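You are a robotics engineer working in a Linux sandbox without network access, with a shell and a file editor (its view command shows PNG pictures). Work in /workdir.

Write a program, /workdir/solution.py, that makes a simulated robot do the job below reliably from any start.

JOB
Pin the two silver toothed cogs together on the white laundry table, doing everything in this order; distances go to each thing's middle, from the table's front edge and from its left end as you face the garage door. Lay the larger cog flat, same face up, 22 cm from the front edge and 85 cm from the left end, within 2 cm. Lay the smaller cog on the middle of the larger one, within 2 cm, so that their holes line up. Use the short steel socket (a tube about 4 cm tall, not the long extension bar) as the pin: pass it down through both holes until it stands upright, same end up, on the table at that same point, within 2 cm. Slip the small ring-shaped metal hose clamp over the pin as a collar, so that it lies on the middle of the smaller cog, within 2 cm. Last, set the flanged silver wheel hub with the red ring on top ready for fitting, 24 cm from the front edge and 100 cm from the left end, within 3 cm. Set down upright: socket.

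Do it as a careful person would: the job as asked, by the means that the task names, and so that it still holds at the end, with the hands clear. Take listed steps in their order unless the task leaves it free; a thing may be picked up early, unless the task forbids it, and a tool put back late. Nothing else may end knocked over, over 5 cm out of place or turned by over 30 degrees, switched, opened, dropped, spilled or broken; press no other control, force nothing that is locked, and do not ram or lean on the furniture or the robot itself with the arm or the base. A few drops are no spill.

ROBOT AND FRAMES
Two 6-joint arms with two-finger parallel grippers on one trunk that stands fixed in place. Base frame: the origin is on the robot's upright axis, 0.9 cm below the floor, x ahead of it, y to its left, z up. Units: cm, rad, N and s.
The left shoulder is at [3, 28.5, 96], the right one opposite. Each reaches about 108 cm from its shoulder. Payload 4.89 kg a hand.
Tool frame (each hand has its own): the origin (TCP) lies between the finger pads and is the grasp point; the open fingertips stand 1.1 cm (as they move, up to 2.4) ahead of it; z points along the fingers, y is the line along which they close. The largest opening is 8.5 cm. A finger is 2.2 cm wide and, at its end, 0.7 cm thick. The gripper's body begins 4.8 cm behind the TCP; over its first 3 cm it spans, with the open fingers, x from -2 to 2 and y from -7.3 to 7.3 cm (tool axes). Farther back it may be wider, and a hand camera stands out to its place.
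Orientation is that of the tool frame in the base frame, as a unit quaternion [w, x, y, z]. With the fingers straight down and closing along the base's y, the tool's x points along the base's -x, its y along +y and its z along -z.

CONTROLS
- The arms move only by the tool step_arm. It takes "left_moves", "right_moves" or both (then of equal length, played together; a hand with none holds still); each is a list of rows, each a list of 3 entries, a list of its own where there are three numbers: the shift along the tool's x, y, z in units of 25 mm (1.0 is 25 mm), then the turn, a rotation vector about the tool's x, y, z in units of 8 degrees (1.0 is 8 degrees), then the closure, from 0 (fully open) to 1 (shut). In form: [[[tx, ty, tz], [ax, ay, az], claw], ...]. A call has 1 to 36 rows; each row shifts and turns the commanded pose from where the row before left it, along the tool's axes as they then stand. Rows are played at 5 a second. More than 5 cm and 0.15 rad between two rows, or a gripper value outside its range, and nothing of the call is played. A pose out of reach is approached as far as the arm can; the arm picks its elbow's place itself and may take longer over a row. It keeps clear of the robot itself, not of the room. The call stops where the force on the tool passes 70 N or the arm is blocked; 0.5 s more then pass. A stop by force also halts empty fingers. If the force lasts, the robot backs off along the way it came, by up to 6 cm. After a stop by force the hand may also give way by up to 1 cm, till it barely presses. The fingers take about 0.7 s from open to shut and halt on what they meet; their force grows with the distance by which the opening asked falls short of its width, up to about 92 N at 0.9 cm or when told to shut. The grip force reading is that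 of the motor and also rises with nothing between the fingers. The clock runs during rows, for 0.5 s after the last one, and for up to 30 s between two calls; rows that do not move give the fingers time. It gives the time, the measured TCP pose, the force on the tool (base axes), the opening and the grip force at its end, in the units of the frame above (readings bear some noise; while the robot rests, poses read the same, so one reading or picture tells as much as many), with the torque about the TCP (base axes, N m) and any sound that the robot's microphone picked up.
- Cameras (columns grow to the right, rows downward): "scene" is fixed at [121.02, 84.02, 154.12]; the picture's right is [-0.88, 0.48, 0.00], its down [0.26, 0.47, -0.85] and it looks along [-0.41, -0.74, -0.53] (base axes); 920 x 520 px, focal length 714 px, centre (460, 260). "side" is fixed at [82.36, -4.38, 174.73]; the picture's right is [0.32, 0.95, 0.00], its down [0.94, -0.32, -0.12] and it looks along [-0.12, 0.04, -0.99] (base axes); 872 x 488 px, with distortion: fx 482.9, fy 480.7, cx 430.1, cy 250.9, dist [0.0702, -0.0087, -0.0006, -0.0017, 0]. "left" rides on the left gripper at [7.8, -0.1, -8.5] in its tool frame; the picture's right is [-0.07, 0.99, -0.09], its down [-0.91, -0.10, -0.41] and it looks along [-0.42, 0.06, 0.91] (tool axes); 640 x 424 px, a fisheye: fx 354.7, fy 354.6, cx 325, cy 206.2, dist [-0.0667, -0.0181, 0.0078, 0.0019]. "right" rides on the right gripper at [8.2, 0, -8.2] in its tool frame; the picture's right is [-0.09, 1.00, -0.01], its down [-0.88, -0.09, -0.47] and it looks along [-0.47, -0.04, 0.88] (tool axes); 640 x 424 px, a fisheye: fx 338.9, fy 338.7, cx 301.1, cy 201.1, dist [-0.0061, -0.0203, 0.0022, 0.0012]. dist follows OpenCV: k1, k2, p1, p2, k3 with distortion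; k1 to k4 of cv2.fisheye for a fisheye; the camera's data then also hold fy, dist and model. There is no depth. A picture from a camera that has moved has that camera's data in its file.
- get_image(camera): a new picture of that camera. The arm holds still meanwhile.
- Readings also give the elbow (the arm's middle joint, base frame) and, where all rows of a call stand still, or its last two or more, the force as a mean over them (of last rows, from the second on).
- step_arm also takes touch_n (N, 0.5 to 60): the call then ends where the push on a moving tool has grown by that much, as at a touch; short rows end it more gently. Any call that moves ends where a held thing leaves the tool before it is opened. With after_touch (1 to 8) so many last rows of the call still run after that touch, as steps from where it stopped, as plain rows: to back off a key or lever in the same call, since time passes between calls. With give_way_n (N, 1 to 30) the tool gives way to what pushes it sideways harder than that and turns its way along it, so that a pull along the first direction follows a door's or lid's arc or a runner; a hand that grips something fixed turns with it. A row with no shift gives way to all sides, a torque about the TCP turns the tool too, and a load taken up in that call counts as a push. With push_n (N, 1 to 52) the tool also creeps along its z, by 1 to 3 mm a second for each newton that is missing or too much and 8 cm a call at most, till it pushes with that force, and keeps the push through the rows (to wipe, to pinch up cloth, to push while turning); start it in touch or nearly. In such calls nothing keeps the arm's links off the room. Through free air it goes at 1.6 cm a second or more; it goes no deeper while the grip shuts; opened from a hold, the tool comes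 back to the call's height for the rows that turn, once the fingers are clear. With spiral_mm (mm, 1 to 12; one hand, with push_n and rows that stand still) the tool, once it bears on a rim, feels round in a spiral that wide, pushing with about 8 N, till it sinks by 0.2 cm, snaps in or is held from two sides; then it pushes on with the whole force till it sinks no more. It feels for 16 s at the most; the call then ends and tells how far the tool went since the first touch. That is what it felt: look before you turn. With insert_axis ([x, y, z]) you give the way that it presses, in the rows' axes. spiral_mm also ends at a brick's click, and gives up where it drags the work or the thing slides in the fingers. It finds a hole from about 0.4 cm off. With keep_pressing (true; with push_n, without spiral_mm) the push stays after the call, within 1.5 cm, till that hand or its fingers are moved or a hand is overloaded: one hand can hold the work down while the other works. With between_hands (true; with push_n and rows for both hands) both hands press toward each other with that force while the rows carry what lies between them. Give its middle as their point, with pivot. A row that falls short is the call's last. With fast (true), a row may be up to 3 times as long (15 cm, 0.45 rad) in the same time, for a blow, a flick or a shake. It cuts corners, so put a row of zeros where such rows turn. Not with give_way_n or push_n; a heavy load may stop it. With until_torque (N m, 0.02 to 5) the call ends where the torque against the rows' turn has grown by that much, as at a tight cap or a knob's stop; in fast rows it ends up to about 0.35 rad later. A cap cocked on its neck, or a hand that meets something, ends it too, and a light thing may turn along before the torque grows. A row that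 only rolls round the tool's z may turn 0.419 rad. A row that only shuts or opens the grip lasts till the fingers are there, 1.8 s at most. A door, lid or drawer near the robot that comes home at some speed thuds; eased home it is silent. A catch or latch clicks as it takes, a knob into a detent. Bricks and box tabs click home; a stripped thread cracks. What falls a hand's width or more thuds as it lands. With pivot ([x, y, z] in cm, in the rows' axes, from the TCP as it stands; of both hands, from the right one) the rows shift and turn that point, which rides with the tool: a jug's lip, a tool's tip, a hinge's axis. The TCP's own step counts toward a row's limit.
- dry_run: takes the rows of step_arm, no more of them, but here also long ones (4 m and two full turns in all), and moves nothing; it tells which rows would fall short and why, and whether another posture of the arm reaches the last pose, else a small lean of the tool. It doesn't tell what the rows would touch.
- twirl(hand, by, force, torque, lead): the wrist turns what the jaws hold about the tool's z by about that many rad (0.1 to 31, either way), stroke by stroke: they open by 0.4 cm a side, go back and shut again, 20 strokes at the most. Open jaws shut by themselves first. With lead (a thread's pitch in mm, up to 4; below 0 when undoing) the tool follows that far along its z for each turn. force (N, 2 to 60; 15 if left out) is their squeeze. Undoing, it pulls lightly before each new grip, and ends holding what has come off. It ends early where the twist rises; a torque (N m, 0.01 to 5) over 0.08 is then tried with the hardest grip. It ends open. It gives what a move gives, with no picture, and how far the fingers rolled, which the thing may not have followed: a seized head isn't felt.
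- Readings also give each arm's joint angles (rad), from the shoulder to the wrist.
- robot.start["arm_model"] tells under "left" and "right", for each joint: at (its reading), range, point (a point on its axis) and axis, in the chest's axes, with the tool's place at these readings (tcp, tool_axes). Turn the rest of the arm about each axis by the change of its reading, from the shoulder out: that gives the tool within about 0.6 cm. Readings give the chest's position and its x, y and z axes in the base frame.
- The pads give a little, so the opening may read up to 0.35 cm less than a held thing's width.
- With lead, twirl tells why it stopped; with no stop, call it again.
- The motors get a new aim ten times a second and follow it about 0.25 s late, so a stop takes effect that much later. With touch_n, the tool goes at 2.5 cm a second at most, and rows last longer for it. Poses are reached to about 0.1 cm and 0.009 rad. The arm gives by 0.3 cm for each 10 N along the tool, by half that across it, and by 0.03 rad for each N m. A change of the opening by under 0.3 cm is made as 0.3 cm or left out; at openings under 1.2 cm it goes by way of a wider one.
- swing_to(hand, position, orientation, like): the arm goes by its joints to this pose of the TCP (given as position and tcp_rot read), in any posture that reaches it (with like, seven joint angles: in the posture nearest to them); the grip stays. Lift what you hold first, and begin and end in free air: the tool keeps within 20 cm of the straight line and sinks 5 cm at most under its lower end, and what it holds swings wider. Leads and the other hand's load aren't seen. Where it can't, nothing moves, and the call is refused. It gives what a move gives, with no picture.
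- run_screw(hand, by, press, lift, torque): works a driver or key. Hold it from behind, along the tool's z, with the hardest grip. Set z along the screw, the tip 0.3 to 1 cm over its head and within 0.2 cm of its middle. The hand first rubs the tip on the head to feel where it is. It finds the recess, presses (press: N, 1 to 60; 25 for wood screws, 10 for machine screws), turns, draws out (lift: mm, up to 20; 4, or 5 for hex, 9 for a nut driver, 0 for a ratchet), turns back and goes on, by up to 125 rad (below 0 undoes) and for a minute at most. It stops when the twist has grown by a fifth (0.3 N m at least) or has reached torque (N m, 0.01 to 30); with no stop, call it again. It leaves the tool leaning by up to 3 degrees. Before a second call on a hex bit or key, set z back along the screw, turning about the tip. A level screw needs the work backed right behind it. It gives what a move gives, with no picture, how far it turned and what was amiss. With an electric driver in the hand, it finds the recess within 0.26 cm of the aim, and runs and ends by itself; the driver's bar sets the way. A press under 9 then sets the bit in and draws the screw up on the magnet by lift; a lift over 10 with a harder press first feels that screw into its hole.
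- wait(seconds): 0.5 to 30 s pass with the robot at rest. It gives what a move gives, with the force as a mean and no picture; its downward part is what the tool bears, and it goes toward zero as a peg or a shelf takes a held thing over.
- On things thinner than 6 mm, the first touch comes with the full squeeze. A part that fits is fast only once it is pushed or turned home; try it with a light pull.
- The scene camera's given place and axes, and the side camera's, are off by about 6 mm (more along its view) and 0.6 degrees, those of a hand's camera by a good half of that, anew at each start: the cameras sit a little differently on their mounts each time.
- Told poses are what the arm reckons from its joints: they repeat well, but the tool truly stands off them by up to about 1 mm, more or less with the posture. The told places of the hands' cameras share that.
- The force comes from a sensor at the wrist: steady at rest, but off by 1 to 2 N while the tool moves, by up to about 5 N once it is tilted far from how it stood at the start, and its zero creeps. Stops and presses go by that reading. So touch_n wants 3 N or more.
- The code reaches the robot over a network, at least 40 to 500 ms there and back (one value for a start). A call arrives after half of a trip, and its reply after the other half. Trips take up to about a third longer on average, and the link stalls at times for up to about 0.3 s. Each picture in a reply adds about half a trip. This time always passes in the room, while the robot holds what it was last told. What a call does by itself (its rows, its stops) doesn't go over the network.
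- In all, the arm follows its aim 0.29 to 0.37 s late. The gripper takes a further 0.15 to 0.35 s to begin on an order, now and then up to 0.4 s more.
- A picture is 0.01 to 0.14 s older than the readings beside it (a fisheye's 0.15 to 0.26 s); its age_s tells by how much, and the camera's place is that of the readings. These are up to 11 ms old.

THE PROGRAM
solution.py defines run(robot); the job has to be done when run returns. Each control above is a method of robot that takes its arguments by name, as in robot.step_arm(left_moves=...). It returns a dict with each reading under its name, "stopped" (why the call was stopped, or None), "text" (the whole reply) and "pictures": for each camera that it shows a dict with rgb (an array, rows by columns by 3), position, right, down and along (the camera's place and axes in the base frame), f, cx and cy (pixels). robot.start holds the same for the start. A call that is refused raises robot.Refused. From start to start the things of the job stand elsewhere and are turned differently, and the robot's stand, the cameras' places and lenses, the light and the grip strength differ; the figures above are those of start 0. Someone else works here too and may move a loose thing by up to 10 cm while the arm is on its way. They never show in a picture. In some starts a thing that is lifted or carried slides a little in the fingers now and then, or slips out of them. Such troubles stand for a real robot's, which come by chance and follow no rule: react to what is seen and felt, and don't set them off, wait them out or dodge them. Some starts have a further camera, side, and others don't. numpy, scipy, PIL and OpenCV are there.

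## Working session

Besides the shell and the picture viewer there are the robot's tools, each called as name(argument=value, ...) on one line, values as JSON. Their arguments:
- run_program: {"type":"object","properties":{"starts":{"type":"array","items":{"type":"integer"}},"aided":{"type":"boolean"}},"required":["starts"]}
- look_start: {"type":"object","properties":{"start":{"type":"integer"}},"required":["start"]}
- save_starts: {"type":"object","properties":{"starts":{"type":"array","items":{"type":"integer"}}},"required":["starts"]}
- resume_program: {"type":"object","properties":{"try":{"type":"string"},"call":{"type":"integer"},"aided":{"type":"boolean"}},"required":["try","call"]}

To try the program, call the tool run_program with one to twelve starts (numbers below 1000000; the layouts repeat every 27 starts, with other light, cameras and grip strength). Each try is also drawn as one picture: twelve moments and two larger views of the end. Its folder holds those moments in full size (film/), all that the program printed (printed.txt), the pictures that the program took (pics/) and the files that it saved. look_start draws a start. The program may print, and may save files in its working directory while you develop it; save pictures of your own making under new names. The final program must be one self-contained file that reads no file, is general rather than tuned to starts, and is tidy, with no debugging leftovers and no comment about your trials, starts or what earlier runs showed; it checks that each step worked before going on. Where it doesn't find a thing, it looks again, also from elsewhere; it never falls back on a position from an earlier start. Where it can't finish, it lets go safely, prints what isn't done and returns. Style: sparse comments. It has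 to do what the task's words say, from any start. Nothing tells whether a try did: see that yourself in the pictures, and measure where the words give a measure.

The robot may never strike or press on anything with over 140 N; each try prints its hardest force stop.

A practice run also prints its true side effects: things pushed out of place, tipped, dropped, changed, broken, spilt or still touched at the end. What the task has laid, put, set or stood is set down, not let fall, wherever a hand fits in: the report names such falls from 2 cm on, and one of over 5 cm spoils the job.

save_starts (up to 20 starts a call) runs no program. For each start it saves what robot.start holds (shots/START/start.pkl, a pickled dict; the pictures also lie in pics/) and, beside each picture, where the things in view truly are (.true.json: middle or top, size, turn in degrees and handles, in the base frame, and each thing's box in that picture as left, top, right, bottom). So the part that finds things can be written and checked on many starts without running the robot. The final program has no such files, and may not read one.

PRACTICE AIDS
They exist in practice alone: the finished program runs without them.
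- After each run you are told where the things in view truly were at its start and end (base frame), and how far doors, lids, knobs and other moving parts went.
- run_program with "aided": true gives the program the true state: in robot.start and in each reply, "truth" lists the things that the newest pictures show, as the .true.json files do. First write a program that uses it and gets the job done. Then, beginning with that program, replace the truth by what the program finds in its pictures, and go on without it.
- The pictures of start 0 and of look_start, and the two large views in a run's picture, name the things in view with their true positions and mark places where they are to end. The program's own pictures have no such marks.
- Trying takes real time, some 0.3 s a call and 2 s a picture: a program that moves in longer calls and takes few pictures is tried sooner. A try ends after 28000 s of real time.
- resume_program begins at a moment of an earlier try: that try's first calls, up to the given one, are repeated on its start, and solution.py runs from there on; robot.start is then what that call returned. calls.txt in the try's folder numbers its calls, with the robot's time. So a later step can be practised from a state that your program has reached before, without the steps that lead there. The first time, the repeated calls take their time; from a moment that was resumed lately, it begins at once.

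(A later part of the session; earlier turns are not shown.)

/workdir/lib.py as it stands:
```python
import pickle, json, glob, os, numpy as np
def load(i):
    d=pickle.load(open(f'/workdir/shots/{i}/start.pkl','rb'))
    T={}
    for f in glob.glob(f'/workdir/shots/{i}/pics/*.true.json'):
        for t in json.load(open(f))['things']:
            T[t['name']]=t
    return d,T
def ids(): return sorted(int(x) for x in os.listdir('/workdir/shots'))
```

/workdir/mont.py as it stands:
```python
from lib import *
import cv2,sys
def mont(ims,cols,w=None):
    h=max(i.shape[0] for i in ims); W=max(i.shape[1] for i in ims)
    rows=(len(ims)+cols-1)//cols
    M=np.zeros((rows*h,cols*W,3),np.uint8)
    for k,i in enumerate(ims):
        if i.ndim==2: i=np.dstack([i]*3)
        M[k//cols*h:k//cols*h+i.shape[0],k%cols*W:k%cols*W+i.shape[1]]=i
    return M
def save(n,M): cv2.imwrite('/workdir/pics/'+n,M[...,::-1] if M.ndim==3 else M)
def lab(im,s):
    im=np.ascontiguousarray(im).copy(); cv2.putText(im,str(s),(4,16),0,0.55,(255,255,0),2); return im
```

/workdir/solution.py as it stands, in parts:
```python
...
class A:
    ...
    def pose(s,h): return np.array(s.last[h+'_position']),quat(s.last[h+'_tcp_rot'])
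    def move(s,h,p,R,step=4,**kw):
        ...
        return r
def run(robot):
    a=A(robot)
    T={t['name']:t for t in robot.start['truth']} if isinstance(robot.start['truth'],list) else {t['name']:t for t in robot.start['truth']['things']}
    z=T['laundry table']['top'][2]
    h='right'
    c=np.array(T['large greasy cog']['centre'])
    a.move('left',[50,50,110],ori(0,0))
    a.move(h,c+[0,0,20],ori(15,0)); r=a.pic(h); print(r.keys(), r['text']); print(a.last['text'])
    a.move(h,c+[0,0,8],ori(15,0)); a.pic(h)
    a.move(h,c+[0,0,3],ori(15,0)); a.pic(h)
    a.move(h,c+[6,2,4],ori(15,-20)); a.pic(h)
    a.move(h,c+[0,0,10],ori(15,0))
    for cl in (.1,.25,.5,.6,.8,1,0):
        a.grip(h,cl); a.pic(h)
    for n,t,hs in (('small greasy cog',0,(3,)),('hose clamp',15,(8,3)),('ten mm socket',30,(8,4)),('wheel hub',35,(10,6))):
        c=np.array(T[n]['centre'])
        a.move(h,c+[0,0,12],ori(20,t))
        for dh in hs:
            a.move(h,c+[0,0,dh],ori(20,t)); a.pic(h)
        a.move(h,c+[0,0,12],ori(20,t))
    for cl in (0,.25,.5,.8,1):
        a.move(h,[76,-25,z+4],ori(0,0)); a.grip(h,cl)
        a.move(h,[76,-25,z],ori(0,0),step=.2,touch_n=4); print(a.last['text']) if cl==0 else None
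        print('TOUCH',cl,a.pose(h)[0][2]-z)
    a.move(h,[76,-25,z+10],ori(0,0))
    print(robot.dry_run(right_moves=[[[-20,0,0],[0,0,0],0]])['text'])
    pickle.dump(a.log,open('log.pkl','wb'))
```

```bash
cd /workdir; ls runs runs/003_start0 runs/003_start0/pics | head -70 | tr '\n' ' '; head -75 runs/003_start0/printed.txt | cut -c1-260; head -5 runs/003_start0/calls.txt | cut -c1-300
```

```text
runs: 003_start0  runs/003_start0: calls.txt film film.png log.pkl pics printed.txt solution.py  runs/003_start0/pics: 000_left.json 000_left.png 000_right.json 000_right.png 000_scene.json 000_scene.png 000_side.json 000_side.png 003_right.json 003_right.png 006_right.json 006_right.png 008_right.json 008_right.png 010_right.json 010_right.png 014_right.json 014_right.png 016_right.json 016_right.png 018_right.json 018_right.png 020_right.json 020_right.png 023_right.json 023_right.png 025_right.json 025_right.png 027_right.json 027_right.png 031_right.json 031_right.png 036_right.json 036_right.png 038_right.json 038_right.png 043_right.json 043_right.png 045_right.json 045_right.png 050_right.json 050_right.png 052_right.json 052_right.png move left [ 50.  50. 110.] err [-0.06  0.05 -0.01] [-0.006  0.     0.002] None 2.5 [] [0.5, -0.5, 0.7] [-0.489, -0.15, 0.0, 1.819, 1.665, 1.566, -0.487]
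move right [74.7 -8.8 97.3] err [-0.01  0.08 -0.06] [ 0.002   0.0003 -0.0052] None 4.8 [] [-0.2, -0.5, -0.5] [0.274, 0.679, 0.0, 1.087, 1.766, 1.569, 0.017]
dict_keys(['stopped', 'text', 'taken', 'truth', 'pictures']) taken
time_s: 4.8
left_position: [49.95, 50.03, 109.99]
left_tcp_rot: [0.0, -0.001, 1.0, -0.002]
left_force: [0.3, 0.1, 0.8]
left_moment: [-0.01, 0.05, 0.02]
left_grip_width: 8.53
left_finger_force: 0.0
left_joint angles: [-0.487, -0.15, 0.0, 1.819, 1.667, 1.569, -0.485]
left_elbow: [0.69, 38.41, 138.0]
right_position: [74.69, -8.72, 97.24]
right_tcp_rot: [0.0, -0.128, 0.992, 0.001]
right_force: [-0.2, -0.5, -0.5]
right_moment: [0.09, -0.02, -0.01]
right_grip_width: 8.53
right_finger_force: 0.1
right_joint angles: [0.274, 0.679, 0.0, 1.087, 1.766, 1.569, 0.017]
right_elbow: [31.47, -34.11, 129.09]
right joints allow a turn about the tool's z of: [2.967, -2.967]
chest position: [0.01, 0.01, 96.0]
chest axes: [[1.0, 0.0002, 0.0], [-0.0002, 1.0, 0.0], [0.0, 0.0, 1.0]]
move right [74.7 -8.8 85.3] err [ 0.03 -0.06  0.  ] [-0.0045  0.0034  0.003 ] None 6.3 [] [0.4, 0.2, -0.2] [0.274, 0.777, 0.0, 1.236, 2.007, 1.574, 0.009]
move right [74.7 -8.8 80.3] err [-0.02 -0.03  0.07] [ 0.0025 -0.0037  0.003 ] None 7.5 [] [0.3, -0.1, 0.1] [0.272, 0.831, 0.0, 1.279, 2.115, 1.569, 0.007]
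move right [80.7 -6.8 81.3] err [ 0.04  0.01 -0.02] [ 0.0011 -0.     -0.0012] None 9.1 [] [1.2, 1.0, 0.1] [0.276, 1.323, 0.0, 0.222, 1.196, 1.564, 0.012]
move right [74.7 -8.8 87.3] err [ 0.02 -0.04 -0.05] [ 0.0005 -0.004  -0.0012] None 10.7 [] [0.7, -0.3, 0.6] [0.272, 0.752, 0.0, 1.227, 1.983, 1.571, 0.012]
grip 0.1 7.72 0.1 12.0 [74.71, -8.81, 87.3]
grip 0.25 6.4 0.0 13.4 [74.71, -8.81, 87.29]
grip 0.5 4.24 0.0 15.1 [74.71, -8.81, 87.29]
grip 0.6 3.44 0.1 16.4 [74.71, -8.81, 87.29]
grip 0.8 1.72 0.0 17.9 [74.71, -8.81, 87.29]
grip 1 0.0 66.6 19.4 [74.71, -8.81, 87.29]
grip 0 8.53 0.1 21.3 [74.71, -8.81, 87.29]
move right [75.   6.8 89.3] err [-0.02  0.01 -0.06] [-0.0027  0.0036  0.0006] None 23.1 [] [0.5, 0.3, 0.0] [0.457, 0.965, 0.0, 0.778, 1.737, 1.573, 0.108]
move right [75.   6.8 80.3] err [0.01 0.02 0.05] [-0.0027  0.0036  0.0006] None 24.5 [] [-0.3, 0.3, 0.4] [0.457, 1.038, 0.0, 0.871, 1.904, 1.571, 0.108]
move right [75.   6.8 89.3] err [-0.02 -0.02 -0.03] [0.0059 0.001  0.0006] None 25.9 [] [-0.2, -0.1, -0.6] [0.456, 0.958, 0.0, 0.791, 1.752, 1.566, 0.106]
move right [83.5 11.9 89.5] err [-0.03 -0.02 -0.04] [-0.0007 -0.0032 -0.0004] None 27.4 [] [-0.5, -1.4, 0.0] [0.475, 1.136, 0.0, 0.527, 1.925, 1.604, 0.12]
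move right [83.5 11.9 85.5] err [0.12 0.02 0.08] [-0.0007 -0.0032 -0.0004] None 28.3 [] [-0.7, -1.0, 0.0] [0.473, 1.166, 0.0, 0.569, 1.995, 1.604, 0.12]
move right [83.5 11.9 80.5] err [-0.05 -0.03 -0.04] [-0.0011 -0.0012 -0.0004] None 29.6 [] [-0.4, -0.9, 0.7] [0.475, 1.206, 0.0, 0.621, 2.087, 1.604, 0.12]
move right [83.5 11.9 89.5] err [-0.05 -0.02 -0.01] [-0.0011 -0.0012 -0.0004] None 31.1 [] [-0.5, -0.8, 0.3] [0.475, 1.138, 0.0, 0.522, 1.92, 1.604, 0.12]
move right [95.5 -0.3 90.8] err [ 0.04  0.07 -0.02] [0.0038 0.0087 0.0041] None 32.8 [] [-2.0, -1.9, 0.2] [0.291, 1.136, 0.0, 0.613, 2.265, 1.536, -0.049]
move right [95.5 -0.3 86.8] err [ 0.03 -0.02  0.04] [-0.0001 -0.0023  0.0024] None 33.7 [] [-0.8, -2.4, 0.5] [0.293, 1.166, 0.0, 0.661, 2.351, 1.543, -0.052]
move right [95.5 -0.3 82.8] err [-0.06  0.01 -0.04] [-0.0023 -0.0002 -0.0064] None 35.0 [] [-1.2, -2.4, 0.0] [0.295, 1.208, 0.0, 0.684, 2.416, 1.548, -0.042]
move right [95.5 -0.3 90.8] err [ 0.03 -0.04 -0.11] [-0.0005 -0.0004  0.0025] None 36.5 [] [-1.0, -2.1, 0.2] [0.293, 1.133, 0.0, 0.628, 2.285, 1.543, -0.051]
move right [100.4 -11.8  91.5] err [0.01 0.06 0.07] [-0.0035  0.0015  0.0021] None 38.9 [] [-1.1, -1.8, 0.3] [0.147, 1.103, 0.0, 0.709, 2.412, 1.457, -0.169]
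move right [100.4 -11.8  89.5] err [-0.04 -0.02 -0.06] [ 0.0048 -0.0029 -0.0083] None 40.7 [] [-1.2, -2.5, 0.5] [0.145, 1.119, 0.0, 0.738, 2.463, 1.456, -0.159]
move right [100.4 -11.8  85.5] err [ 0.01 -0.02  0.1 ] [-0.0031 -0.0004  0.002 ] None 41.8 [] [-1.4, -2.2, -0.1] [0.145, 1.162, 0.0, 0.747, 2.51, 1.456, -0.171]
move right [100.4 -11.8  91.5] err [ 0.02 -0.09 -0.07] [-0.0036  0.002   0.0018] None 43.0 [] [-1.5, -2.5, -0.5] [0.145, 1.103, 0.0, 0.712, 2.414, 1.456, -0.171]
move right [ 76.  -25.   80.9] err [-0.06  0.08 -0.02] [ 0.008 -0.002  0.002] None 45.4 [] [0.2, 0.2, 0.1] [0.049, 0.735, 0.0, 1.445, 2.182, 1.562, 0.047]
grip 0 8.53 0.1 46.3 [75.95, -24.91, 80.85]
move right [ 76.  -25.   76.9] err [ 0.02 -0.01  1.06] [ 0.002 -0.006  0.002] stopped in row 17 (right hand): the force on the tool changed by as much as was asked; the commanded pose now lies on the row's line, as far along as the tool got 50.2 [] [-0.4, 0.3,
time_s: 50.2
left_position: [49.96, 50.02, 109.99]
left_tcp_rot: [0.0, -0.001, 1.0, -0.002]
left_force: [-0.2, 0.6, 0.5]
left_moment: [-0.07, -0.03, 0.02]
left_grip_width: 8.53
left_finger_force: 0.0
left_joint angles: [-0.487, -0.15, 0.0, 1.819, 1.667, 1.569, -0.485]
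left_elbow: [0.69, 38.41, 138.0]
right_position: [76.02, -25.01, 77.96]
right_tcp_rot: [0.003, -0.001, 1.0, 0.001]
right_force: [-0.4, 0.3, 0.9]
right_moment: [-0.03, -0.04, 0.01]
right_grip_width: 8.53
right_finger_force: 0.1
right_joint angles: [0.051, 0.777, 0.0, 1.459, 2.241, 1.569, 0.047]
right_elbow: [35.71, -39.79, 126.31]
right joints allow a turn about the tool's z of: [2.967, -2.967]
chest position: [0.01, 0.01, 96.0]
chest axes: [[1.0, 0.0, 0.0], [0.0, 1.0, 0.0], [0.0, 0.0, 1.0]]
stopped in row 17 (right hand): the force on the tool changed by as much as was asked; the commanded pose now lies on the row's line, as far along as the tool got
TOUCH 0 1.059999999999988
move right [ 76.  -25.   80.9] err [-0.04  0.02 -0.01] [ 0.     0.002 -0.004] None 51.1 [] [0.2, -0.1, -0.6] [0.052, 0.737, 0.0, 1.44, 2.176, 1.571, 0.058]
1 2.5 s step_arm
2 4.8 s step_arm
3 4.9 s get_image
4 6.3 s step_arm
5 6.4 s get_image
```

```bash
cd /workdir; python3 -c "
from mont import *
L=pickle.load(open('runs/003_start0/log.pkl','rb'))
print(L[0][1]['truth'])
ims=[lab(l[1]['pictures']['right']['rgb'],k) for k,l in enumerate(L)]
save('m.png',mont([ims[k] for k in (0,2,3,9,11,13,14,15,17)],3))
"
```

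```text
[{'name': 'large greasy cog', 'centre': [74.7, -8.8, 77.3], 'size': [8.0, 8.0, 0.9], 'yaw': -34.0, 'tilt': 0, 'foot_top_z': [76.9, 77.8]}, {'name': 'laundry table', 'top': [99.4, -7.5, 76.9], 'size': [164.0, 68.0], 'yaw': -87.0}, {'name': 'small greasy cog', 'centre': [75.0, 6.8, 77.3], 'size': [6.4, 6.4, 0.9], 'yaw': -65.0, 'tilt': 0, 'foot_top_z': [76.9, 77.8]}, {'name': 'ten mm socket', 'centre': [95.5, -0.3, 78.8], 'size': [1.8, 1.7, 3.8], 'yaw': -26.0, 'tilt': 0, 'foot_top_z': [76.9, 80.7]}, {'name': 'hose clamp', 'centre': [83.5, 11.9, 77.5], 'size': [4.1, 3.3, 1.2], 'yaw': -156.0, 'tilt': 0, 'foot_top_z': [76.9, 78.1]}, {'name': 'wheel hub', 'centre': [100.4, -11.8, 79.5], 'size': [7.2, 7.2, 5.2], 'yaw': -88.0, 'tilt': 0, 'foot_top_z': [76.9, 82.1]}, {'name': 'hub bearing', 'centre': [100.4, -11.8, 82.6], 'moves': 'slides', 'axis': [0.0, 0.0, -1.0], 'now': 0.0, 'shut_open': [0.0, 1.1]}, {'name': 'pet bowl', 'centre': [72.0, 61.9, 79.6], 'size': [19.0, 18.5, 5.5], 'yaw': 105.0, 'tilt': 0, 'foot_top_z': [76.9, 82.4]}, {'name': 'socket extension', 'centre': [105.3, 13.6, 77.5], 'size': [14.2, 1.5, 1.3], 'yaw': 93.0, 'tilt': 0, 'foot_top_z': [76.9, 78.2]}, {'name': 'face cloth', 'centre': [77.1, 31.4, 77.2], 'corners': [[62.1, 18.6, 77.2], [90.3, 15.5, 77.2], [93.0, 43.5, 77.2], [64.7, 46.7, 77.2]], 'top_z': 77.3, 'own_corners': [[90.3, 15.5, 77.2], [93.0, 43.5, 77.2], [64.7, 46.7, 77.2], [62.1, 18.6, 77.2]], 'lies_open': 1.0}]
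```

View /workdir/pics/m.png

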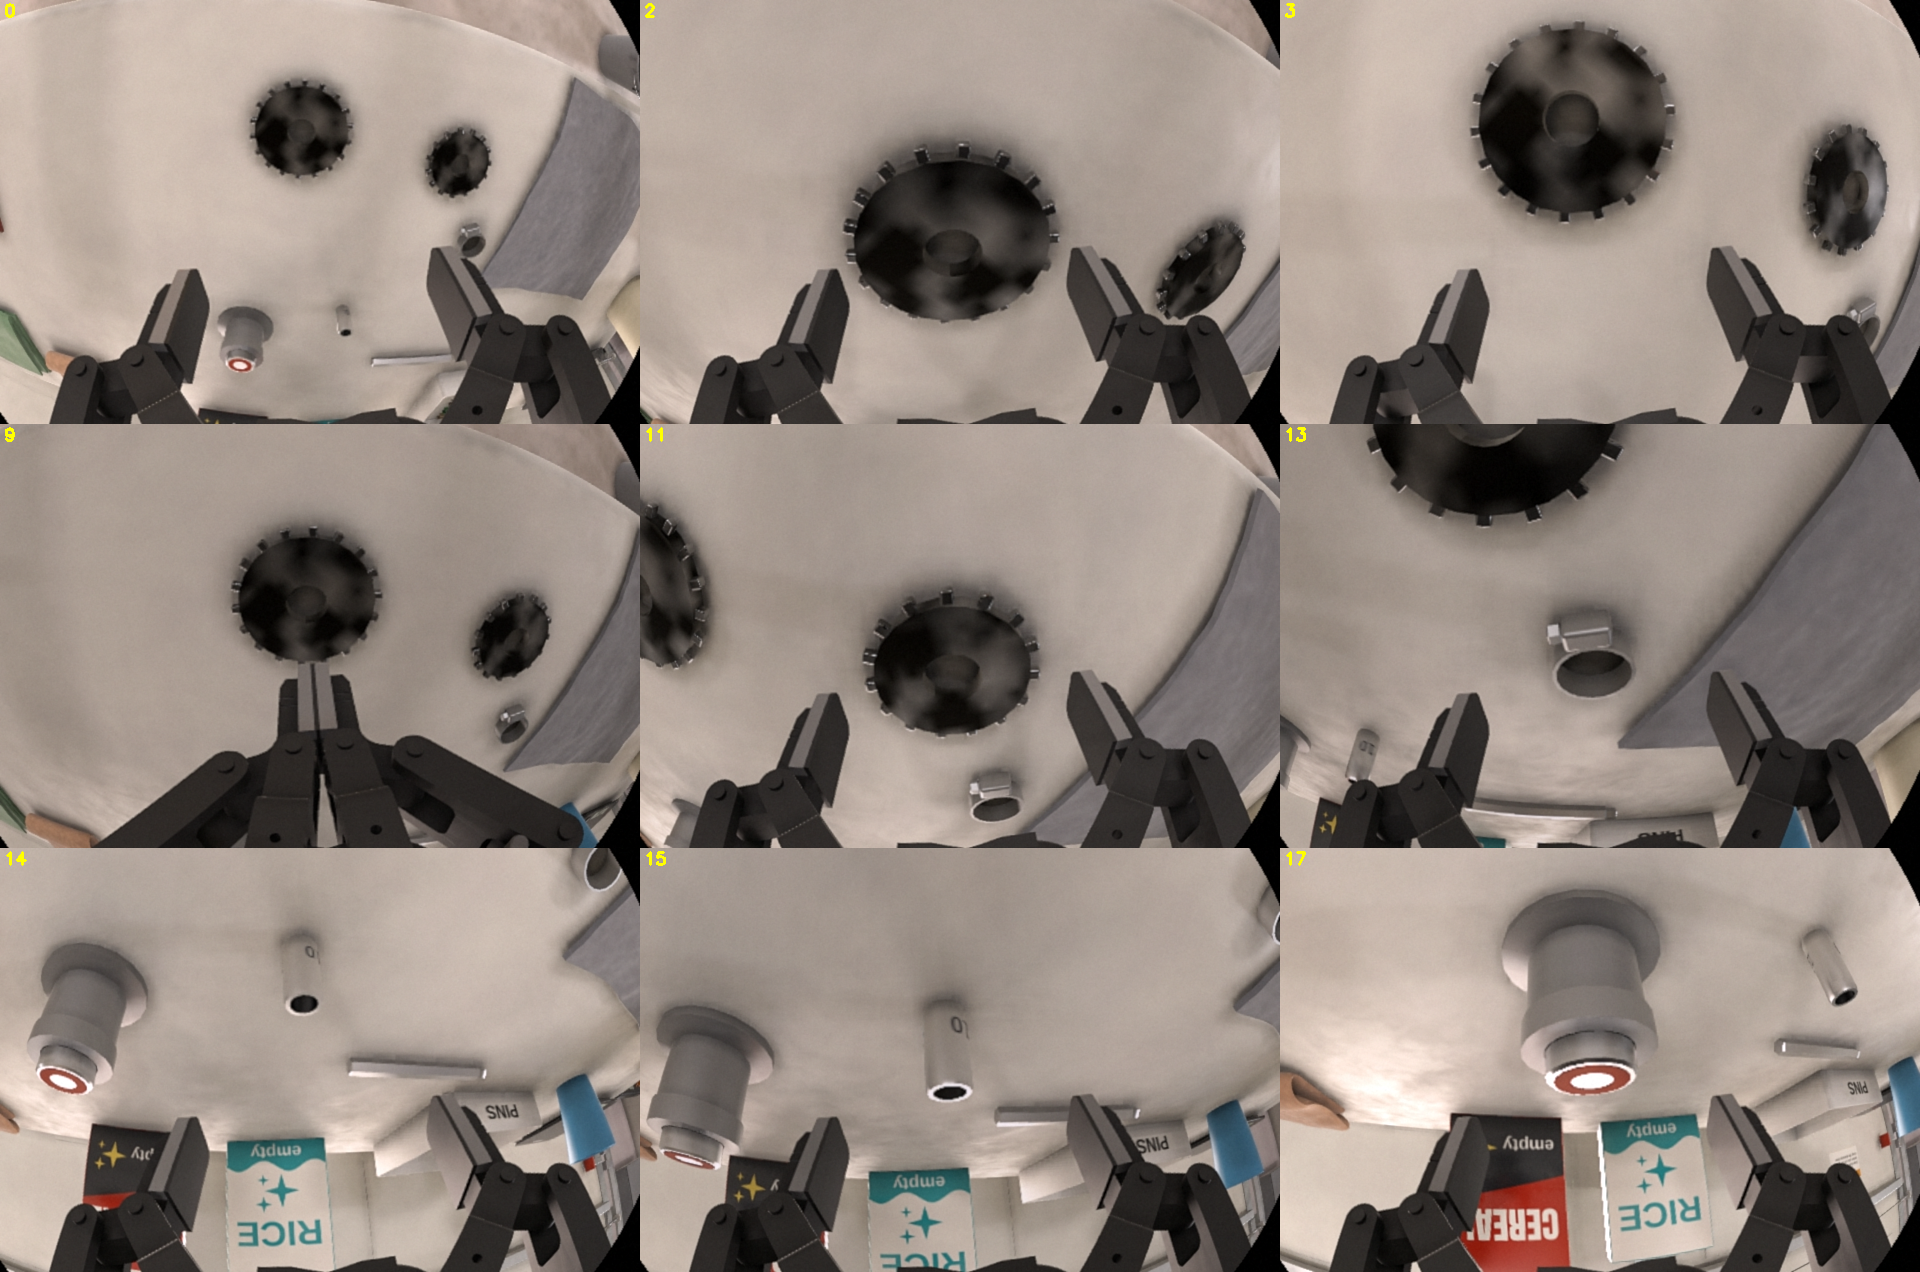

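```bash
cd /workdir; cat > kin.py <<'E'
import numpy as np
from scipy.spatial.transform import Rotation as Rot
import cv2
def rot(v): return cv2.Rodrigues(np.asarray(v,float))[0]
def ori(psi,th): return rot([0,0,psi])@rot([0,-th,0])@np.diag([1.,-1,-1])
class Kin:
    def __init__(s,start,h):
        m=start['arm_model'][h]; s.m=m
        s.pt=np.array(m['point'])+start['chest position']; s.ax=np.array(m['axis']); s.at=np.array(m['at'])
        s.tcp=np.array(m['tcp'])+start['chest position']; s.R=np.array(m['tool_axes']).T; s.rng=np.array(m['range'])
    def fk(s,q):
        R=np.eye(3); t=np.zeros(3); A=[];P=[]
        for i in range(7):
            A.append(R@s.ax[i]); P.append(R@s.pt[i]+t)
            Ri=rot(s.ax[i]*(q[i]-s.at[i])); t=t+R@(s.pt[i]-Ri@s.pt[i]); R=R@Ri
        p=R@s.tcp+t; A=np.array(A);P=np.array(P)
        return p,R@s.R,np.vstack([np.cross(A,p-P).T,A.T*30]),P
    def ik(s,p,R,q):
        q=np.array(q,float)
        for _ in range(60):
            p0,R0,J,_P=s.fk(q)
            e=np.r_[p-p0,30*Rot.from_matrix(R@R0.T).as_rotvec()]
            if np.linalg.norm(e)<.02: return q
            d=J.T@np.linalg.solve(J@J.T+.5*np.eye(6),e)
            q+=d*min(1,.4/np.abs(d).max()); q[3]=max(q[3],.1)
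E
python3 -c "
from kin import *; from lib import *
d,T=load(0)
k=Kin(d,'right'); print(np.round(k.fk([0,0,0,0,0,np.pi/2,0])[3],2),k.fk([0,0,0,0,0,np.pi/2,0])[0])
for th in (0,20,40):
  for de in (-40,-25,-20,0,5,10,15,20,40,60,90):
    print(th,de,np.round(k.ik(np.array([86,-42,80.]),ori(np.radians(de),np.radians(th)),[0,1,0,1,2,1.57,3 if de>-8 else -3]),2))
for i in range(27):
    d,T=load(i); tb=T['laundry table']; a=np.radians(tb['yaw']+90); n=np.array([np.cos(a),np.sin(a),0]); l=np.array([-n[1],n[0],0]); c=np.array(tb['top'])
    P=[np.array(T[x]['centre']) for x in ('large greasy cog','small greasy cog','ten mm socket','hose clamp','wheel hub')]+[c-15*n,c-13*n-15*l]
    out=[]
    for h,sg in (('right',1),('left',-1)):
        k=Kin(d,h); o=[]
        for p in P:
            v=p-k.pt[0]; az=np.arctan2(v[1],v[0])
            for th in range(0,70,5):
                R=ori(az+sg*np.radians(12),np.radians(th))
                q=k.ik(p+[0,0,5]-R[:,2]*2,R,[az*sg,1,0,1,2,1.57,3*sg])
                if q is not None and q[3]>.3: break
            else: th=99
            o.append(th)
        out.append(o)
    print(i,out)
"
```

```text
[[  6.01 -41.99  96.  ]
 [  6.01 -28.19  96.  ]
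 [  6.01 -28.19  96.  ]
 [  6.01 -41.29 138.5 ]
 [  6.01 -41.29 177.7 ]
 [  6.01 -28.59 177.7 ]
 [ 16.01 -28.59 167.7 ]] [ 16.0109326  -28.5887179  153.49424563]
0 -40 [-0.17  0.92  0.    1.12  2.03  1.57 -2.61]
0 -25 [-0.17  0.92  0.    1.12  2.03  1.57 -2.87]
0 -20 [-0.17  0.92  0.    1.12  2.03  1.57 -2.96]
0 0 [-0.17  0.92  0.    1.12  2.03  1.57  2.97]
0 5 [-0.17  0.92  0.    1.12  2.03  1.57  2.89]
0 10 [-0.17  0.92  0.    1.12  2.03  1.57  2.8 ]
0 15 [-0.17  0.92  0.    1.12  2.03  1.57  2.71]
0 20 [-0.17  0.92  0.    1.12  2.03  1.57  2.62]
0 40 [-0.17  0.92  0.    1.12  2.04  1.57  2.28]
0 60 [-0.17  0.92  0.    1.12  2.04  1.57  1.93]
0 90 [-0.17  0.92  0.    1.12  2.04  1.57  1.4 ]
20 -40 [-0.11  0.86  0.    1.38  2.52  1.76 -2.58]
20 -25 [-0.14  0.84  0.    1.42  2.59  1.67 -2.86]
20 -20 [-0.15  0.84  0.    1.43  2.61  1.64 -2.95]
20 0 [-0.19  0.83  0.    1.45  2.62  1.51  2.96]
20 5 [-0.2   0.82  0.    1.45  2.61  1.47  2.87]
20 10 [-0.21  0.82  0.    1.45  2.6   1.44  2.78]
20 15 [-0.22  0.82  0.    1.44  2.58  1.41  2.69]
20 20 [-0.23  0.83  0.    1.44  2.56  1.38  2.59]
20 40 [-0.25  0.84  0.    1.38  2.43  1.29  2.22]
20 60 [-0.27  0.87  0.    1.29  2.25  1.23  1.84]
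20 90 [-0.27  0.94  0.    1.1   1.94  1.23  1.28]
40 -40 [-0.05  0.9   0.    1.52  3.01  1.97 -2.62]
40 -25 [-0.1   0.88  0.    1.59  3.14  1.78 -2.88]
40 -20 [-0.12  0.87  0.    1.61  3.17  1.71 -2.97]
40 0 [-0.21  0.86  0.    1.65  3.2   1.44  2.98]
40 5 [-0.23  0.85  0.    1.65  3.18  1.37  2.89]
40 10 [-0.25  0.85  0.    1.65  3.16  1.3   2.81]
40 15 [-0.27  0.85  0.    1.64  3.12  1.24  2.72]
40 20 [-0.29  0.85  0.    1.63  3.08  1.18  2.63]
40 40 [-0.34  0.86  0.    1.55  2.81  0.98  2.22]
40 60 [-0.37  0.88  0.    1.41  2.42  0.88  1.77]
40 90 [-0.36  1.    0.    1.04  1.75  0.92  1.12]
0 [[0, 0, 20, 10, 20, 0, 0], [0, 0, 20, 0, 60, 5, 35]]
1 [[0, 0, 0, 0, 5, 0, 0], [35, 0, 10, 0, 99, 15, 60]]
2 [[0, 0, 5, 0, 0, 0, 0], [0, 0, 15, 15, 25, 10, 45]]
3 [[0, 0, 20, 0, 30, 0, 0], [45, 0, 50, 0, 99, 20, 99]]
4 [[0, 0, 0, 0, 15, 0, 0], [0, 0, 0, 35, 99, 15, 55]]
5 [[0, 0, 30, 0, 25, 0, 0], [0, 0, 20, 0, 50, 10, 40]]
6 [[99, 99, 99, 20, 99, 99, 99], [0, 0, 0, 0, 0, 0, 0]]
7 [[0, 0, 10, 0, 15, 0, 0], [30, 0, 10, 20, 99, 5, 35]]
8 [[99, 99, 99, 15, 99, 99, 99], [0, 0, 0, 0, 0, 0, 0]]
9 [[0, 0, 20, 0, 15, 0, 0], [40, 0, 5, 0, 35, 10, 40]]
10 [[0, 5, 25, 0, 35, 0, 0], [20, 0, 15, 0, 99, 5, 35]]
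11 [[0, 15, 40, 0, 20, 0, 0], [15, 0, 20, 15, 99, 0, 25]]
12 [[0, 0, 0, 0, 20, 0, 0], [25, 0, 15, 0, 40, 10, 40]]
13 [[0, 0, 15, 0, 15, 0, 0], [25, 0, 10, 0, 30, 10, 45]]
14 [[0, 0, 10, 0, 10, 0, 0], [20, 0, 30, 0, 99, 20, 99]]
15 [[0, 0, 0, 0, 0, 0, 0], [20, 0, 15, 0, 99, 10, 40]]
16 [[0, 0, 0, 0, 0, 0, 0], [99, 99, 99, 99, 99, 99, 99]]
17 [[0, 0, 25, 0, 10, 0, 0], [20, 0, 35, 0, 99, 20, 99]]
18 [[0, 0, 30, 0, 15, 0, 0], [99, 15, 99, 0, 99, 30, 99]]
19 [[0, 0, 25, 0, 0, 0, 0], [0, 0, 25, 0, 99, 10, 45]]
20 [[0, 0, 25, 0, 5, 0, 0], [25, 5, 50, 0, 99, 25, 99]]
21 [[0, 0, 10, 0, 25, 0, 0], [0, 0, 10, 0, 60, 5, 30]]
22 [[0, 0, 10, 0, 20, 0, 0], [30, 0, 99, 0, 99, 15, 99]]
23 [[0, 0, 5, 0, 25, 0, 0], [50, 5, 40, 5, 99, 30, 99]]
24 [[0, 0, 30, 0, 20, 0, 0], [0, 0, 20, 20, 45, 5, 30]]
25 [[0, 0, 5, 0, 25, 0, 0], [35, 0, 35, 0, 99, 20, 99]]
26 [[0, 0, 30, 0, 15, 0, 0], [0, 0, 35, 0, 10, 0, 25]]
```

```bash
cd /workdir; python3 - <<'E'
s=open('solution.py').read()
s=s[:s.index('def run(robot)')]+'''
def run(robot):
    a=A(robot); h='right'
    a.move(h,[75,-25,95],ori(0,0))
    def raw(rows,**kw):
        p0,R0=a.pose(h)
        a.last=robot.step_arm(right_moves=[[[x/2.5 for x in t],[np.degrees(x)/8 for x in w],0] for t,w in rows],**kw)
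        p1,R1=a.pose(h)
        print(len(rows),rows[0],kw,'moved',np.round(R0.T@(p1-p0),2),np.round(Rot.from_matrix(R0.T@R1).as_rotvec(),3),p1)
    Z=[0,0,0]
    raw([(Z,Z)]); raw([(Z,Z)])
    for d in (.02,.02,.02,.02,.02,.02,.05,.05,.05,.05,-.05,-.05,-.05,.1,.1,-.1,-.1,.2,.2,-.2,-.2,.5,-.5,1,-1,1,-1):
        raw([([d,0,0],Z)])
    for d in (.1,.2,.3,.5,1,-1,1,-1,2,-2):
        raw([([0,0,d],Z)])
    for d in (.1,.1,-.1,-.1):
        raw([([0,0,d],Z)]*8,touch_n=4)
    for d in (.002,.002,.002,.002,.005,.005,-.005,.01,-.01,.02,-.02,.1,-.1):
        raw([(Z,[0,d,0])])
'''
open('solution.py','w').write(s)
E
```

```text
(no output)
```

run_program(starts=[0], aided=true)

```text
start 0: the program ran to its end; ended at 59 s after 57 calls; force stops 0; side effects: none; picture: runs/004_start0/film.png
truly, at the start (base frame, cm): large greasy cog middle [74.7, -8.8, 77.3], turned -34.0 degrees; laundry table top [99.4, -7.5, 76.9], turned -87.0 degrees; small greasy cog middle [75.0, 6.8, 77.3], turned -65.0 degrees; ten mm socket middle [95.5, -0.3, 78.8], turned -26.0 degrees; hose clamp middle [83.5, 11.9, 77.5], turned -156.0 degrees; wheel hub middle [100.4, -11.8, 79.5], turned -88.0 degrees; face cloth middle [77.1, 31.4, 77.2], its own corners [[90.3, 15.5, 77.2], [93.0, 43.5, 77.2], [64.7, 46.7, 77.2], [62.1, 18.6, 77.2]], 100% lying open
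truly, at the end (base frame, cm): large greasy cog middle [74.7, -8.8, 77.3], turned -34.0 degrees; laundry table top [99.4, -7.5, 76.9], turned -87.0 degrees; small greasy cog middle [75.0, 6.8, 77.3], turned -65.0 degrees; ten mm socket middle [95.5, -0.3, 78.8], turned -26.0 degrees; hose clamp middle [83.5, 11.9, 77.5], turned -156.0 degrees; wheel hub middle [100.4, -11.8, 79.5], turned -88.0 degrees; hub bearing middle [100.4, -11.8, 82.6], slid to 0.0 (shut 0.0, open 1.1); face cloth middle [77.1, 31.4, 77.2], its own corners [[90.3, 15.5, 77.2], [93.0, 43.5, 77.2], [64.7, 46.7, 77.2], [62.1, 18.6, 77.2]], 100% lying open
truly, parts that move: hub bearing slides from 0 (shut) to 11 (open) mm: 0 at the start, 0 to 0 on the way, 0 at the end
5] [0. 0. 0.] [ 74.81 -24.99  94.73]
1 ([0, 0, 0.3], [0, 0, 0]) {} moved [-0.02  0.02  0.33] [0. 0. 0.] [ 74.83 -24.97  94.4 ]
1 ([0, 0, 0.5], [0, 0, 0]) {} moved [ 0.02 -0.01  0.51] [0. 0. 0.] [ 74.81 -24.98  93.89]
1 ([0, 0, 1], [0, 0, 0]) {} moved [-0.01  0.    0.98] [0.    0.002 0.   ] [ 74.82 -24.98  92.91]
1 ([0, 0, -1], [0, 0, 0]) {} moved [-0.02 -0.02 -0.94] [ 0.    -0.002  0.   ] [ 74.84 -25.    93.85]
1 ([0, 0, 1], [0, 0, 0]) {} moved [0.03 0.01 0.99] [0.    0.002 0.   ] [ 74.81 -24.99  92.86]
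1 ([0, 0, -1], [0, 0, 0]) {} moved [-0.01  0.   -1.04] [ 0.    -0.002  0.   ] [ 74.82 -24.99  93.9 ]
1 ([0, 0, 2], [0, 0, 0]) {} moved [-0.03  0.    1.99] [0. 0. 0.] [ 74.85 -24.99  91.91]
1 ([0, 0, -2], [0, 0, 0]) {} moved [ 0.01  0.   -1.91] [0. 0. 0.] [ 74.84 -24.99  93.82]
8 ([0, 0, 0.1], [0, 0, 0]) {'touch_n': 4} moved [0.03 0.01 0.72] [0.    0.002 0.   ] [ 74.81 -24.98  93.1 ]
8 ([0, 0, 0.1], [0, 0, 0]) {'touch_n': 4} moved [-0.05 -0.01  0.82] [ 0.    -0.002  0.   ] [ 74.86 -24.99  92.28]
8 ([0, 0, -0.1], [0, 0, 0]) {'touch_n': 4} moved [ 0.05  0.01 -0.8 ] [0. 0. 0.] [ 74.81 -24.98  93.08]
8 ([0, 0, -0.1], [0, 0, 0]) {'touch_n': 4} moved [-0.01 -0.03 -0.8 ] [0. 0. 0.] [ 74.82 -25.01  93.88]
1 ([0, 0, 0], [0, 0.002, 0]) {} moved [0.   0.   0.01] [0. 0. 0.] [ 74.82 -25.01  93.87]
1 ([0, 0, 0], [0, 0.002, 0]) {} moved [0. 0. 0.] [0. 0. 0.] [ 74.82 -25.01  93.87]
1 ([0, 0, 0], [0, 0.002, 0]) {} moved [0. 0. 0.] [0. 0. 0.] [ 74.82 -25.01  93.87]
1 ([0, 0, 0], [0, 0.002, 0]) {} moved [ 0.   -0.01  0.  ] [-0.004  0.008  0.   ] [ 74.82 -25.02  93.87]
1 ([0, 0, 0], [0, 0.005, 0]) {} moved [-0.01  0.   -0.01] [0.008 0.004 0.002] [ 74.83 -25.02  93.88]
1 ([0, 0, 0], [0, 0.005, 0]) {} moved [-0.01  0.01 -0.  ] [-0.004  0.01  -0.002] [ 74.84 -25.01  93.88]
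1 ([0, 0, 0], [0, -0.005, 0]) {} moved [-0.   -0.01  0.01] [ 0.004 -0.01   0.   ] [ 74.84 -25.02  93.87]
1 ([0, 0, 0], [0, 0.01, 0]) {} moved [-0.01 -0.   -0.  ] [-0.004  0.008 -0.   ] [ 74.85 -25.02  93.87]
1 ([0, 0, 0], [0, -0.01, 0]) {} moved [0.02 0.   0.  ] [ 0.004 -0.008  0.002] [ 74.83 -25.02  93.87]
1 ([0, 0, 0], [0, 0.02, 0]) {} moved [-0.02  0.02 -0.03] [ 0.     0.02  -0.002] [ 74.85 -25.    93.9 ]
1 ([0, 0, 0], [0, -0.02, 0]) {} moved [ 0.03 -0.01  0.03] [-0.    -0.02   0.002] [ 74.82 -25.01  93.87]
1 ([0, 0, 0], [0, 0.1, 0]) {} moved [ 0.05  0.02 -0.02] [-0.002  0.098 -0.002] [ 74.77 -24.99  93.89]
1 ([0, 0, 0], [0, -0.1, 0]) {} moved [-0.05 -0.04  0.03] [-0.004 -0.094 -0.   ] [ 74.82 -25.03  93.85]
```

```bash
cd /workdir; cat $(ls -d runs/* | tail -1)/printed.txt
```

```text
move right [ 75. -25.  95.] err [ 0.03  0.04 -0.01] [-0.002  0.004  0.   ] None 1.7 [] [-0.1, 0.3, 0.0] [0.052, 0.567, 0.0, 1.333, 1.895, 1.573, 0.054]
1 ([0, 0, 0], [0, 0, 0]) {} moved [ 0.02 -0.03  0.06] [-0.002 -0.004  0.002] [ 75.01 -24.99  94.93]
1 ([0, 0, 0], [0, 0, 0]) {} moved [ 0.    0.01 -0.01] [0. 0. 0.] [ 75.01 -24.98  94.94]
1 ([0.02, 0, 0], [0, 0, 0]) {} moved [-0.   -0.01  0.  ] [0. 0. 0.] [ 75.01 -24.99  94.94]
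1 ([0.02, 0, 0], [0, 0, 0]) {} moved [0. 0. 0.] [0. 0. 0.] [ 75.01 -24.99  94.94]
1 ([0.02, 0, 0], [0, 0, 0]) {} moved [0. 0. 0.] [0. 0. 0.] [ 75.01 -24.99  94.94]
1 ([0.02, 0, 0], [0, 0, 0]) {} moved [ 0.1   0.06 -0.01] [ 0.     0.    -0.002] [ 74.91 -24.93  94.95]
1 ([0.02, 0, 0], [0, 0, 0]) {} moved [ 0.   -0.01  0.  ] [0. 0. 0.] [ 74.91 -24.94  94.95]
1 ([0.02, 0, 0], [0, 0, 0]) {} moved [0. 0. 0.] [0. 0. 0.] [ 74.91 -24.94  94.95]
1 ([0.05, 0, 0], [0, 0, 0]) {} moved [ 0.03 -0.09  0.  ] [0. 0. 0.] [ 74.88 -25.03  94.95]
1 ([0.05, 0, 0], [0, 0, 0]) {} moved [0.1  0.04 0.  ] [0. 0. 0.] [ 74.78 -24.99  94.95]
1 ([0.05, 0, 0], [0, 0, 0]) {} moved [-0.01  0.    0.01] [0. 0. 0.] [ 74.79 -24.99  94.94]
1 ([0.05, 0, 0], [0, 0, 0]) {} moved [0.08 0.07 0.  ] [0. 0. 0.] [ 74.71 -24.92  94.94]
1 ([-0.05, 0, 0], [0, 0, 0]) {} moved [-0.08 -0.05  0.03] [0.    0.002 0.   ] [ 74.79 -24.97  94.91]
1 ([-0.05, 0, 0], [0, 0, 0]) {} moved [-0.01  0.   -0.01] [ 0.    -0.002  0.   ] [ 74.8  -24.97  94.92]
1 ([-0.05, 0, 0], [0, 0, 0]) {} moved [0. 0. 0.] [0. 0. 0.] [ 74.8  -24.97  94.92]
1 ([0.1, 0, 0], [0, 0, 0]) {} moved [0. 0. 0.] [0. 0. 0.] [ 74.8  -24.97  94.92]
1 ([0.1, 0, 0], [0, 0, 0]) {} moved [ 0.13 -0.05 -0.04] [0.    0.    0.002] [ 74.67 -25.02  94.96]
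1 ([-0.1, 0, 0], [0, 0, 0]) {} moved [-0.13  0.04  0.01] [ 0.     0.002 -0.002] [ 74.8  -24.98  94.95]
1 ([-0.1, 0, 0], [0, 0, 0]) {} moved [ 0.    0.   -0.02] [ 0.    -0.002  0.   ] [ 74.8  -24.98  94.97]
1 ([0.2, 0, 0], [0, 0, 0]) {} moved [ 0.12 -0.04 -0.03] [0. 0. 0.] [ 74.68 -25.02  95.  ]
1 ([0.2, 0, 0], [0, 0, 0]) {} moved [0.25 0.03 0.01] [0. 0. 0.] [ 74.43 -24.99  94.99]
1 ([-0.2, 0, 0], [0, 0, 0]) {} moved [-0.22 -0.02  0.02] [0.    0.002 0.   ] [ 74.65 -25.01  94.97]
1 ([-0.2, 0, 0], [0, 0, 0]) {} moved [-0.12  0.02  0.05] [0. 0. 0.] [ 74.77 -24.99  94.92]
1 ([0.5, 0, 0], [0, 0, 0]) {} moved [ 0.43  0.03 -0.07] [ 0.    -0.002  0.   ] [ 74.34 -24.96  94.99]
1 ([-0.5, 0, 0], [0, 0, 0]) {} moved [-0.44 -0.03  0.04] [0.    0.002 0.   ] [ 74.78 -24.99  94.95]
1 ([1, 0, 0], [0, 0, 0]) {} moved [0.9  0.01 0.  ] [ 0.    -0.002  0.   ] [ 73.88 -24.98  94.95]
1 ([-1, 0, 0], [0, 0, 0]) {} moved [-0.93  0.02 -0.01] [0.    0.002 0.002] [ 74.81 -24.96  94.96]
1 ([1, 0, 0], [0, 0, 0]) {} moved [1.   0.01 0.  ] [ 0.    -0.002 -0.002] [ 73.81 -24.95  94.96]
1 ([-1, 0, 0], [0, 0, 0]) {} moved [-1.   -0.03  0.03] [0.    0.002 0.002] [ 74.81 -24.98  94.93]
1 ([0, 0, 0.1], [0, 0, 0]) {} moved [-0.    0.    0.05] [ 0.    -0.002 -0.002] [ 74.81 -24.98  94.88]
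1 ([0, 0, 0.2], [0, 0, 0]) {} moved [ 0.   -0.01  0.15] [0. 0. 0.] [ 74.81 -24.99  94.73]
1 ([0, 0, 0.3], [0, 0, 0]) {} moved [-0.02  0.02  0.33] [0. 0. 0.] [ 74.83 -24.97  94.4 ]
1 ([0, 0, 0.5], [0, 0, 0]) {} moved [ 0.02 -0.01  0.51] [0. 0. 0.] [ 74.81 -24.98  93.89]
1 ([0, 0, 1], [0, 0, 0]) {} moved [-0.01  0.    0.98] [0.    0.002 0.   ] [ 74.82 -24.98  92.91]
1 ([0, 0, -1], [0, 0, 0]) {} moved [-0.02 -0.02 -0.94] [ 0.    -0.002  0.   ] [ 74.84 -25.    93.85]
1 ([0, 0, 1], [0, 0, 0]) {} moved [0.03 0.01 0.99] [0.    0.002 0.   ] [ 74.81 -24.99  92.86]
1 ([0, 0, -1], [0, 0, 0]) {} moved [-0.01  0.   -1.04] [ 0.    -0.002  0.   ] [ 74.82 -24.99  93.9 ]
1 ([0, 0, 2], [0, 0, 0]) {} moved [-0.03  0.    1.99] [0. 0. 0.] [ 74.85 -24.99  91.91]
1 ([0, 0, -2], [0, 0, 0]) {} moved [ 0.01  0.   -1.91] [0. 0. 0.] [ 74.84 -24.99  93.82]
8 ([0, 0, 0.1], [0, 0, 0]) {'touch_n': 4} moved [0.03 0.01 0.72] [0.    0.002 0.   ] [ 74.81 -24.98  93.1 ]
8 ([0, 0, 0.1], [0, 0, 0]) {'touch_n': 4} moved [-0.05 -0.01  0.82] [ 0.    -0.002  0.   ] [ 74.86 -24.99  92.28]
8 ([0, 0, -0.1], [0, 0, 0]) {'touch_n': 4} moved [ 0.05  0.01 -0.8 ] [0. 0. 0.] [ 74.81 -24.98  93.08]
8 ([0, 0, -0.1], [0, 0, 0]) {'touch_n': 4} moved [-0.01 -0.03 -0.8 ] [0. 0. 0.] [ 74.82 -25.01  93.88]
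1 ([0, 0, 0], [0, 0.002, 0]) {} moved [0.   0.   0.01] [0. 0. 0.] [ 74.82 -25.01  93.87]
1 ([0, 0, 0], [0, 0.002, 0]) {} moved [0. 0. 0.] [0. 0. 0.] [ 74.82 -25.01  93.87]
1 ([0, 0, 0], [0, 0.002, 0]) {} moved [0. 0. 0.] [0. 0. 0.] [ 74.82 -25.01  93.87]
1 ([0, 0, 0], [0, 0.002, 0]) {} moved [ 0.   -0.01  0.  ] [-0.004  0.008  0.   ] [ 74.82 -25.02  93.87]
1 ([0, 0, 0], [0, 0.005, 0]) {} moved [-0.01  0.   -0.01] [0.008 0.004 0.002] [ 74.83 -25.02  93.88]
1 ([0, 0, 0], [0, 0.005, 0]) {} moved [-0.01  0.01 -0.  ] [-0.004  0.01  -0.002] [ 74.84 -25.01  93.88]
1 ([0, 0, 0], [0, -0.005, 0]) {} moved [-0.   -0.01  0.01] [ 0.004 -0.01   0.   ] [ 74.84 -25.02  93.87]
1 ([0, 0, 0], [0, 0.01, 0]) {} moved [-0.01 -0.   -0.  ] [-0.004  0.008 -0.   ] [ 74.85 -25.02  93.87]
1 ([0, 0, 0], [0, -0.01, 0]) {} moved [0.02 0.   0.  ] [ 0.004 -0.008  0.002] [ 74.83 -25.02  93.87]
1 ([0, 0, 0], [0, 0.02, 0]) {} moved [-0.02  0.02 -0.03] [ 0.     0.02  -0.002] [ 74.85 -25.    93.9 ]
1 ([0, 0, 0], [0, -0.02, 0]) {} moved [ 0.03 -0.01  0.03] [-0.    -0.02   0.002] [ 74.82 -25.01  93.87]
1 ([0, 0, 0], [0, 0.1, 0]) {} moved [ 0.05  0.02 -0.02] [-0.002  0.098 -0.002] [ 74.77 -24.99  93.89]
1 ([0, 0, 0], [0, -0.1, 0]) {} moved [-0.05 -0.04  0.03] [-0.004 -0.094 -0.   ] [ 74.82 -25.03  93.85]
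```

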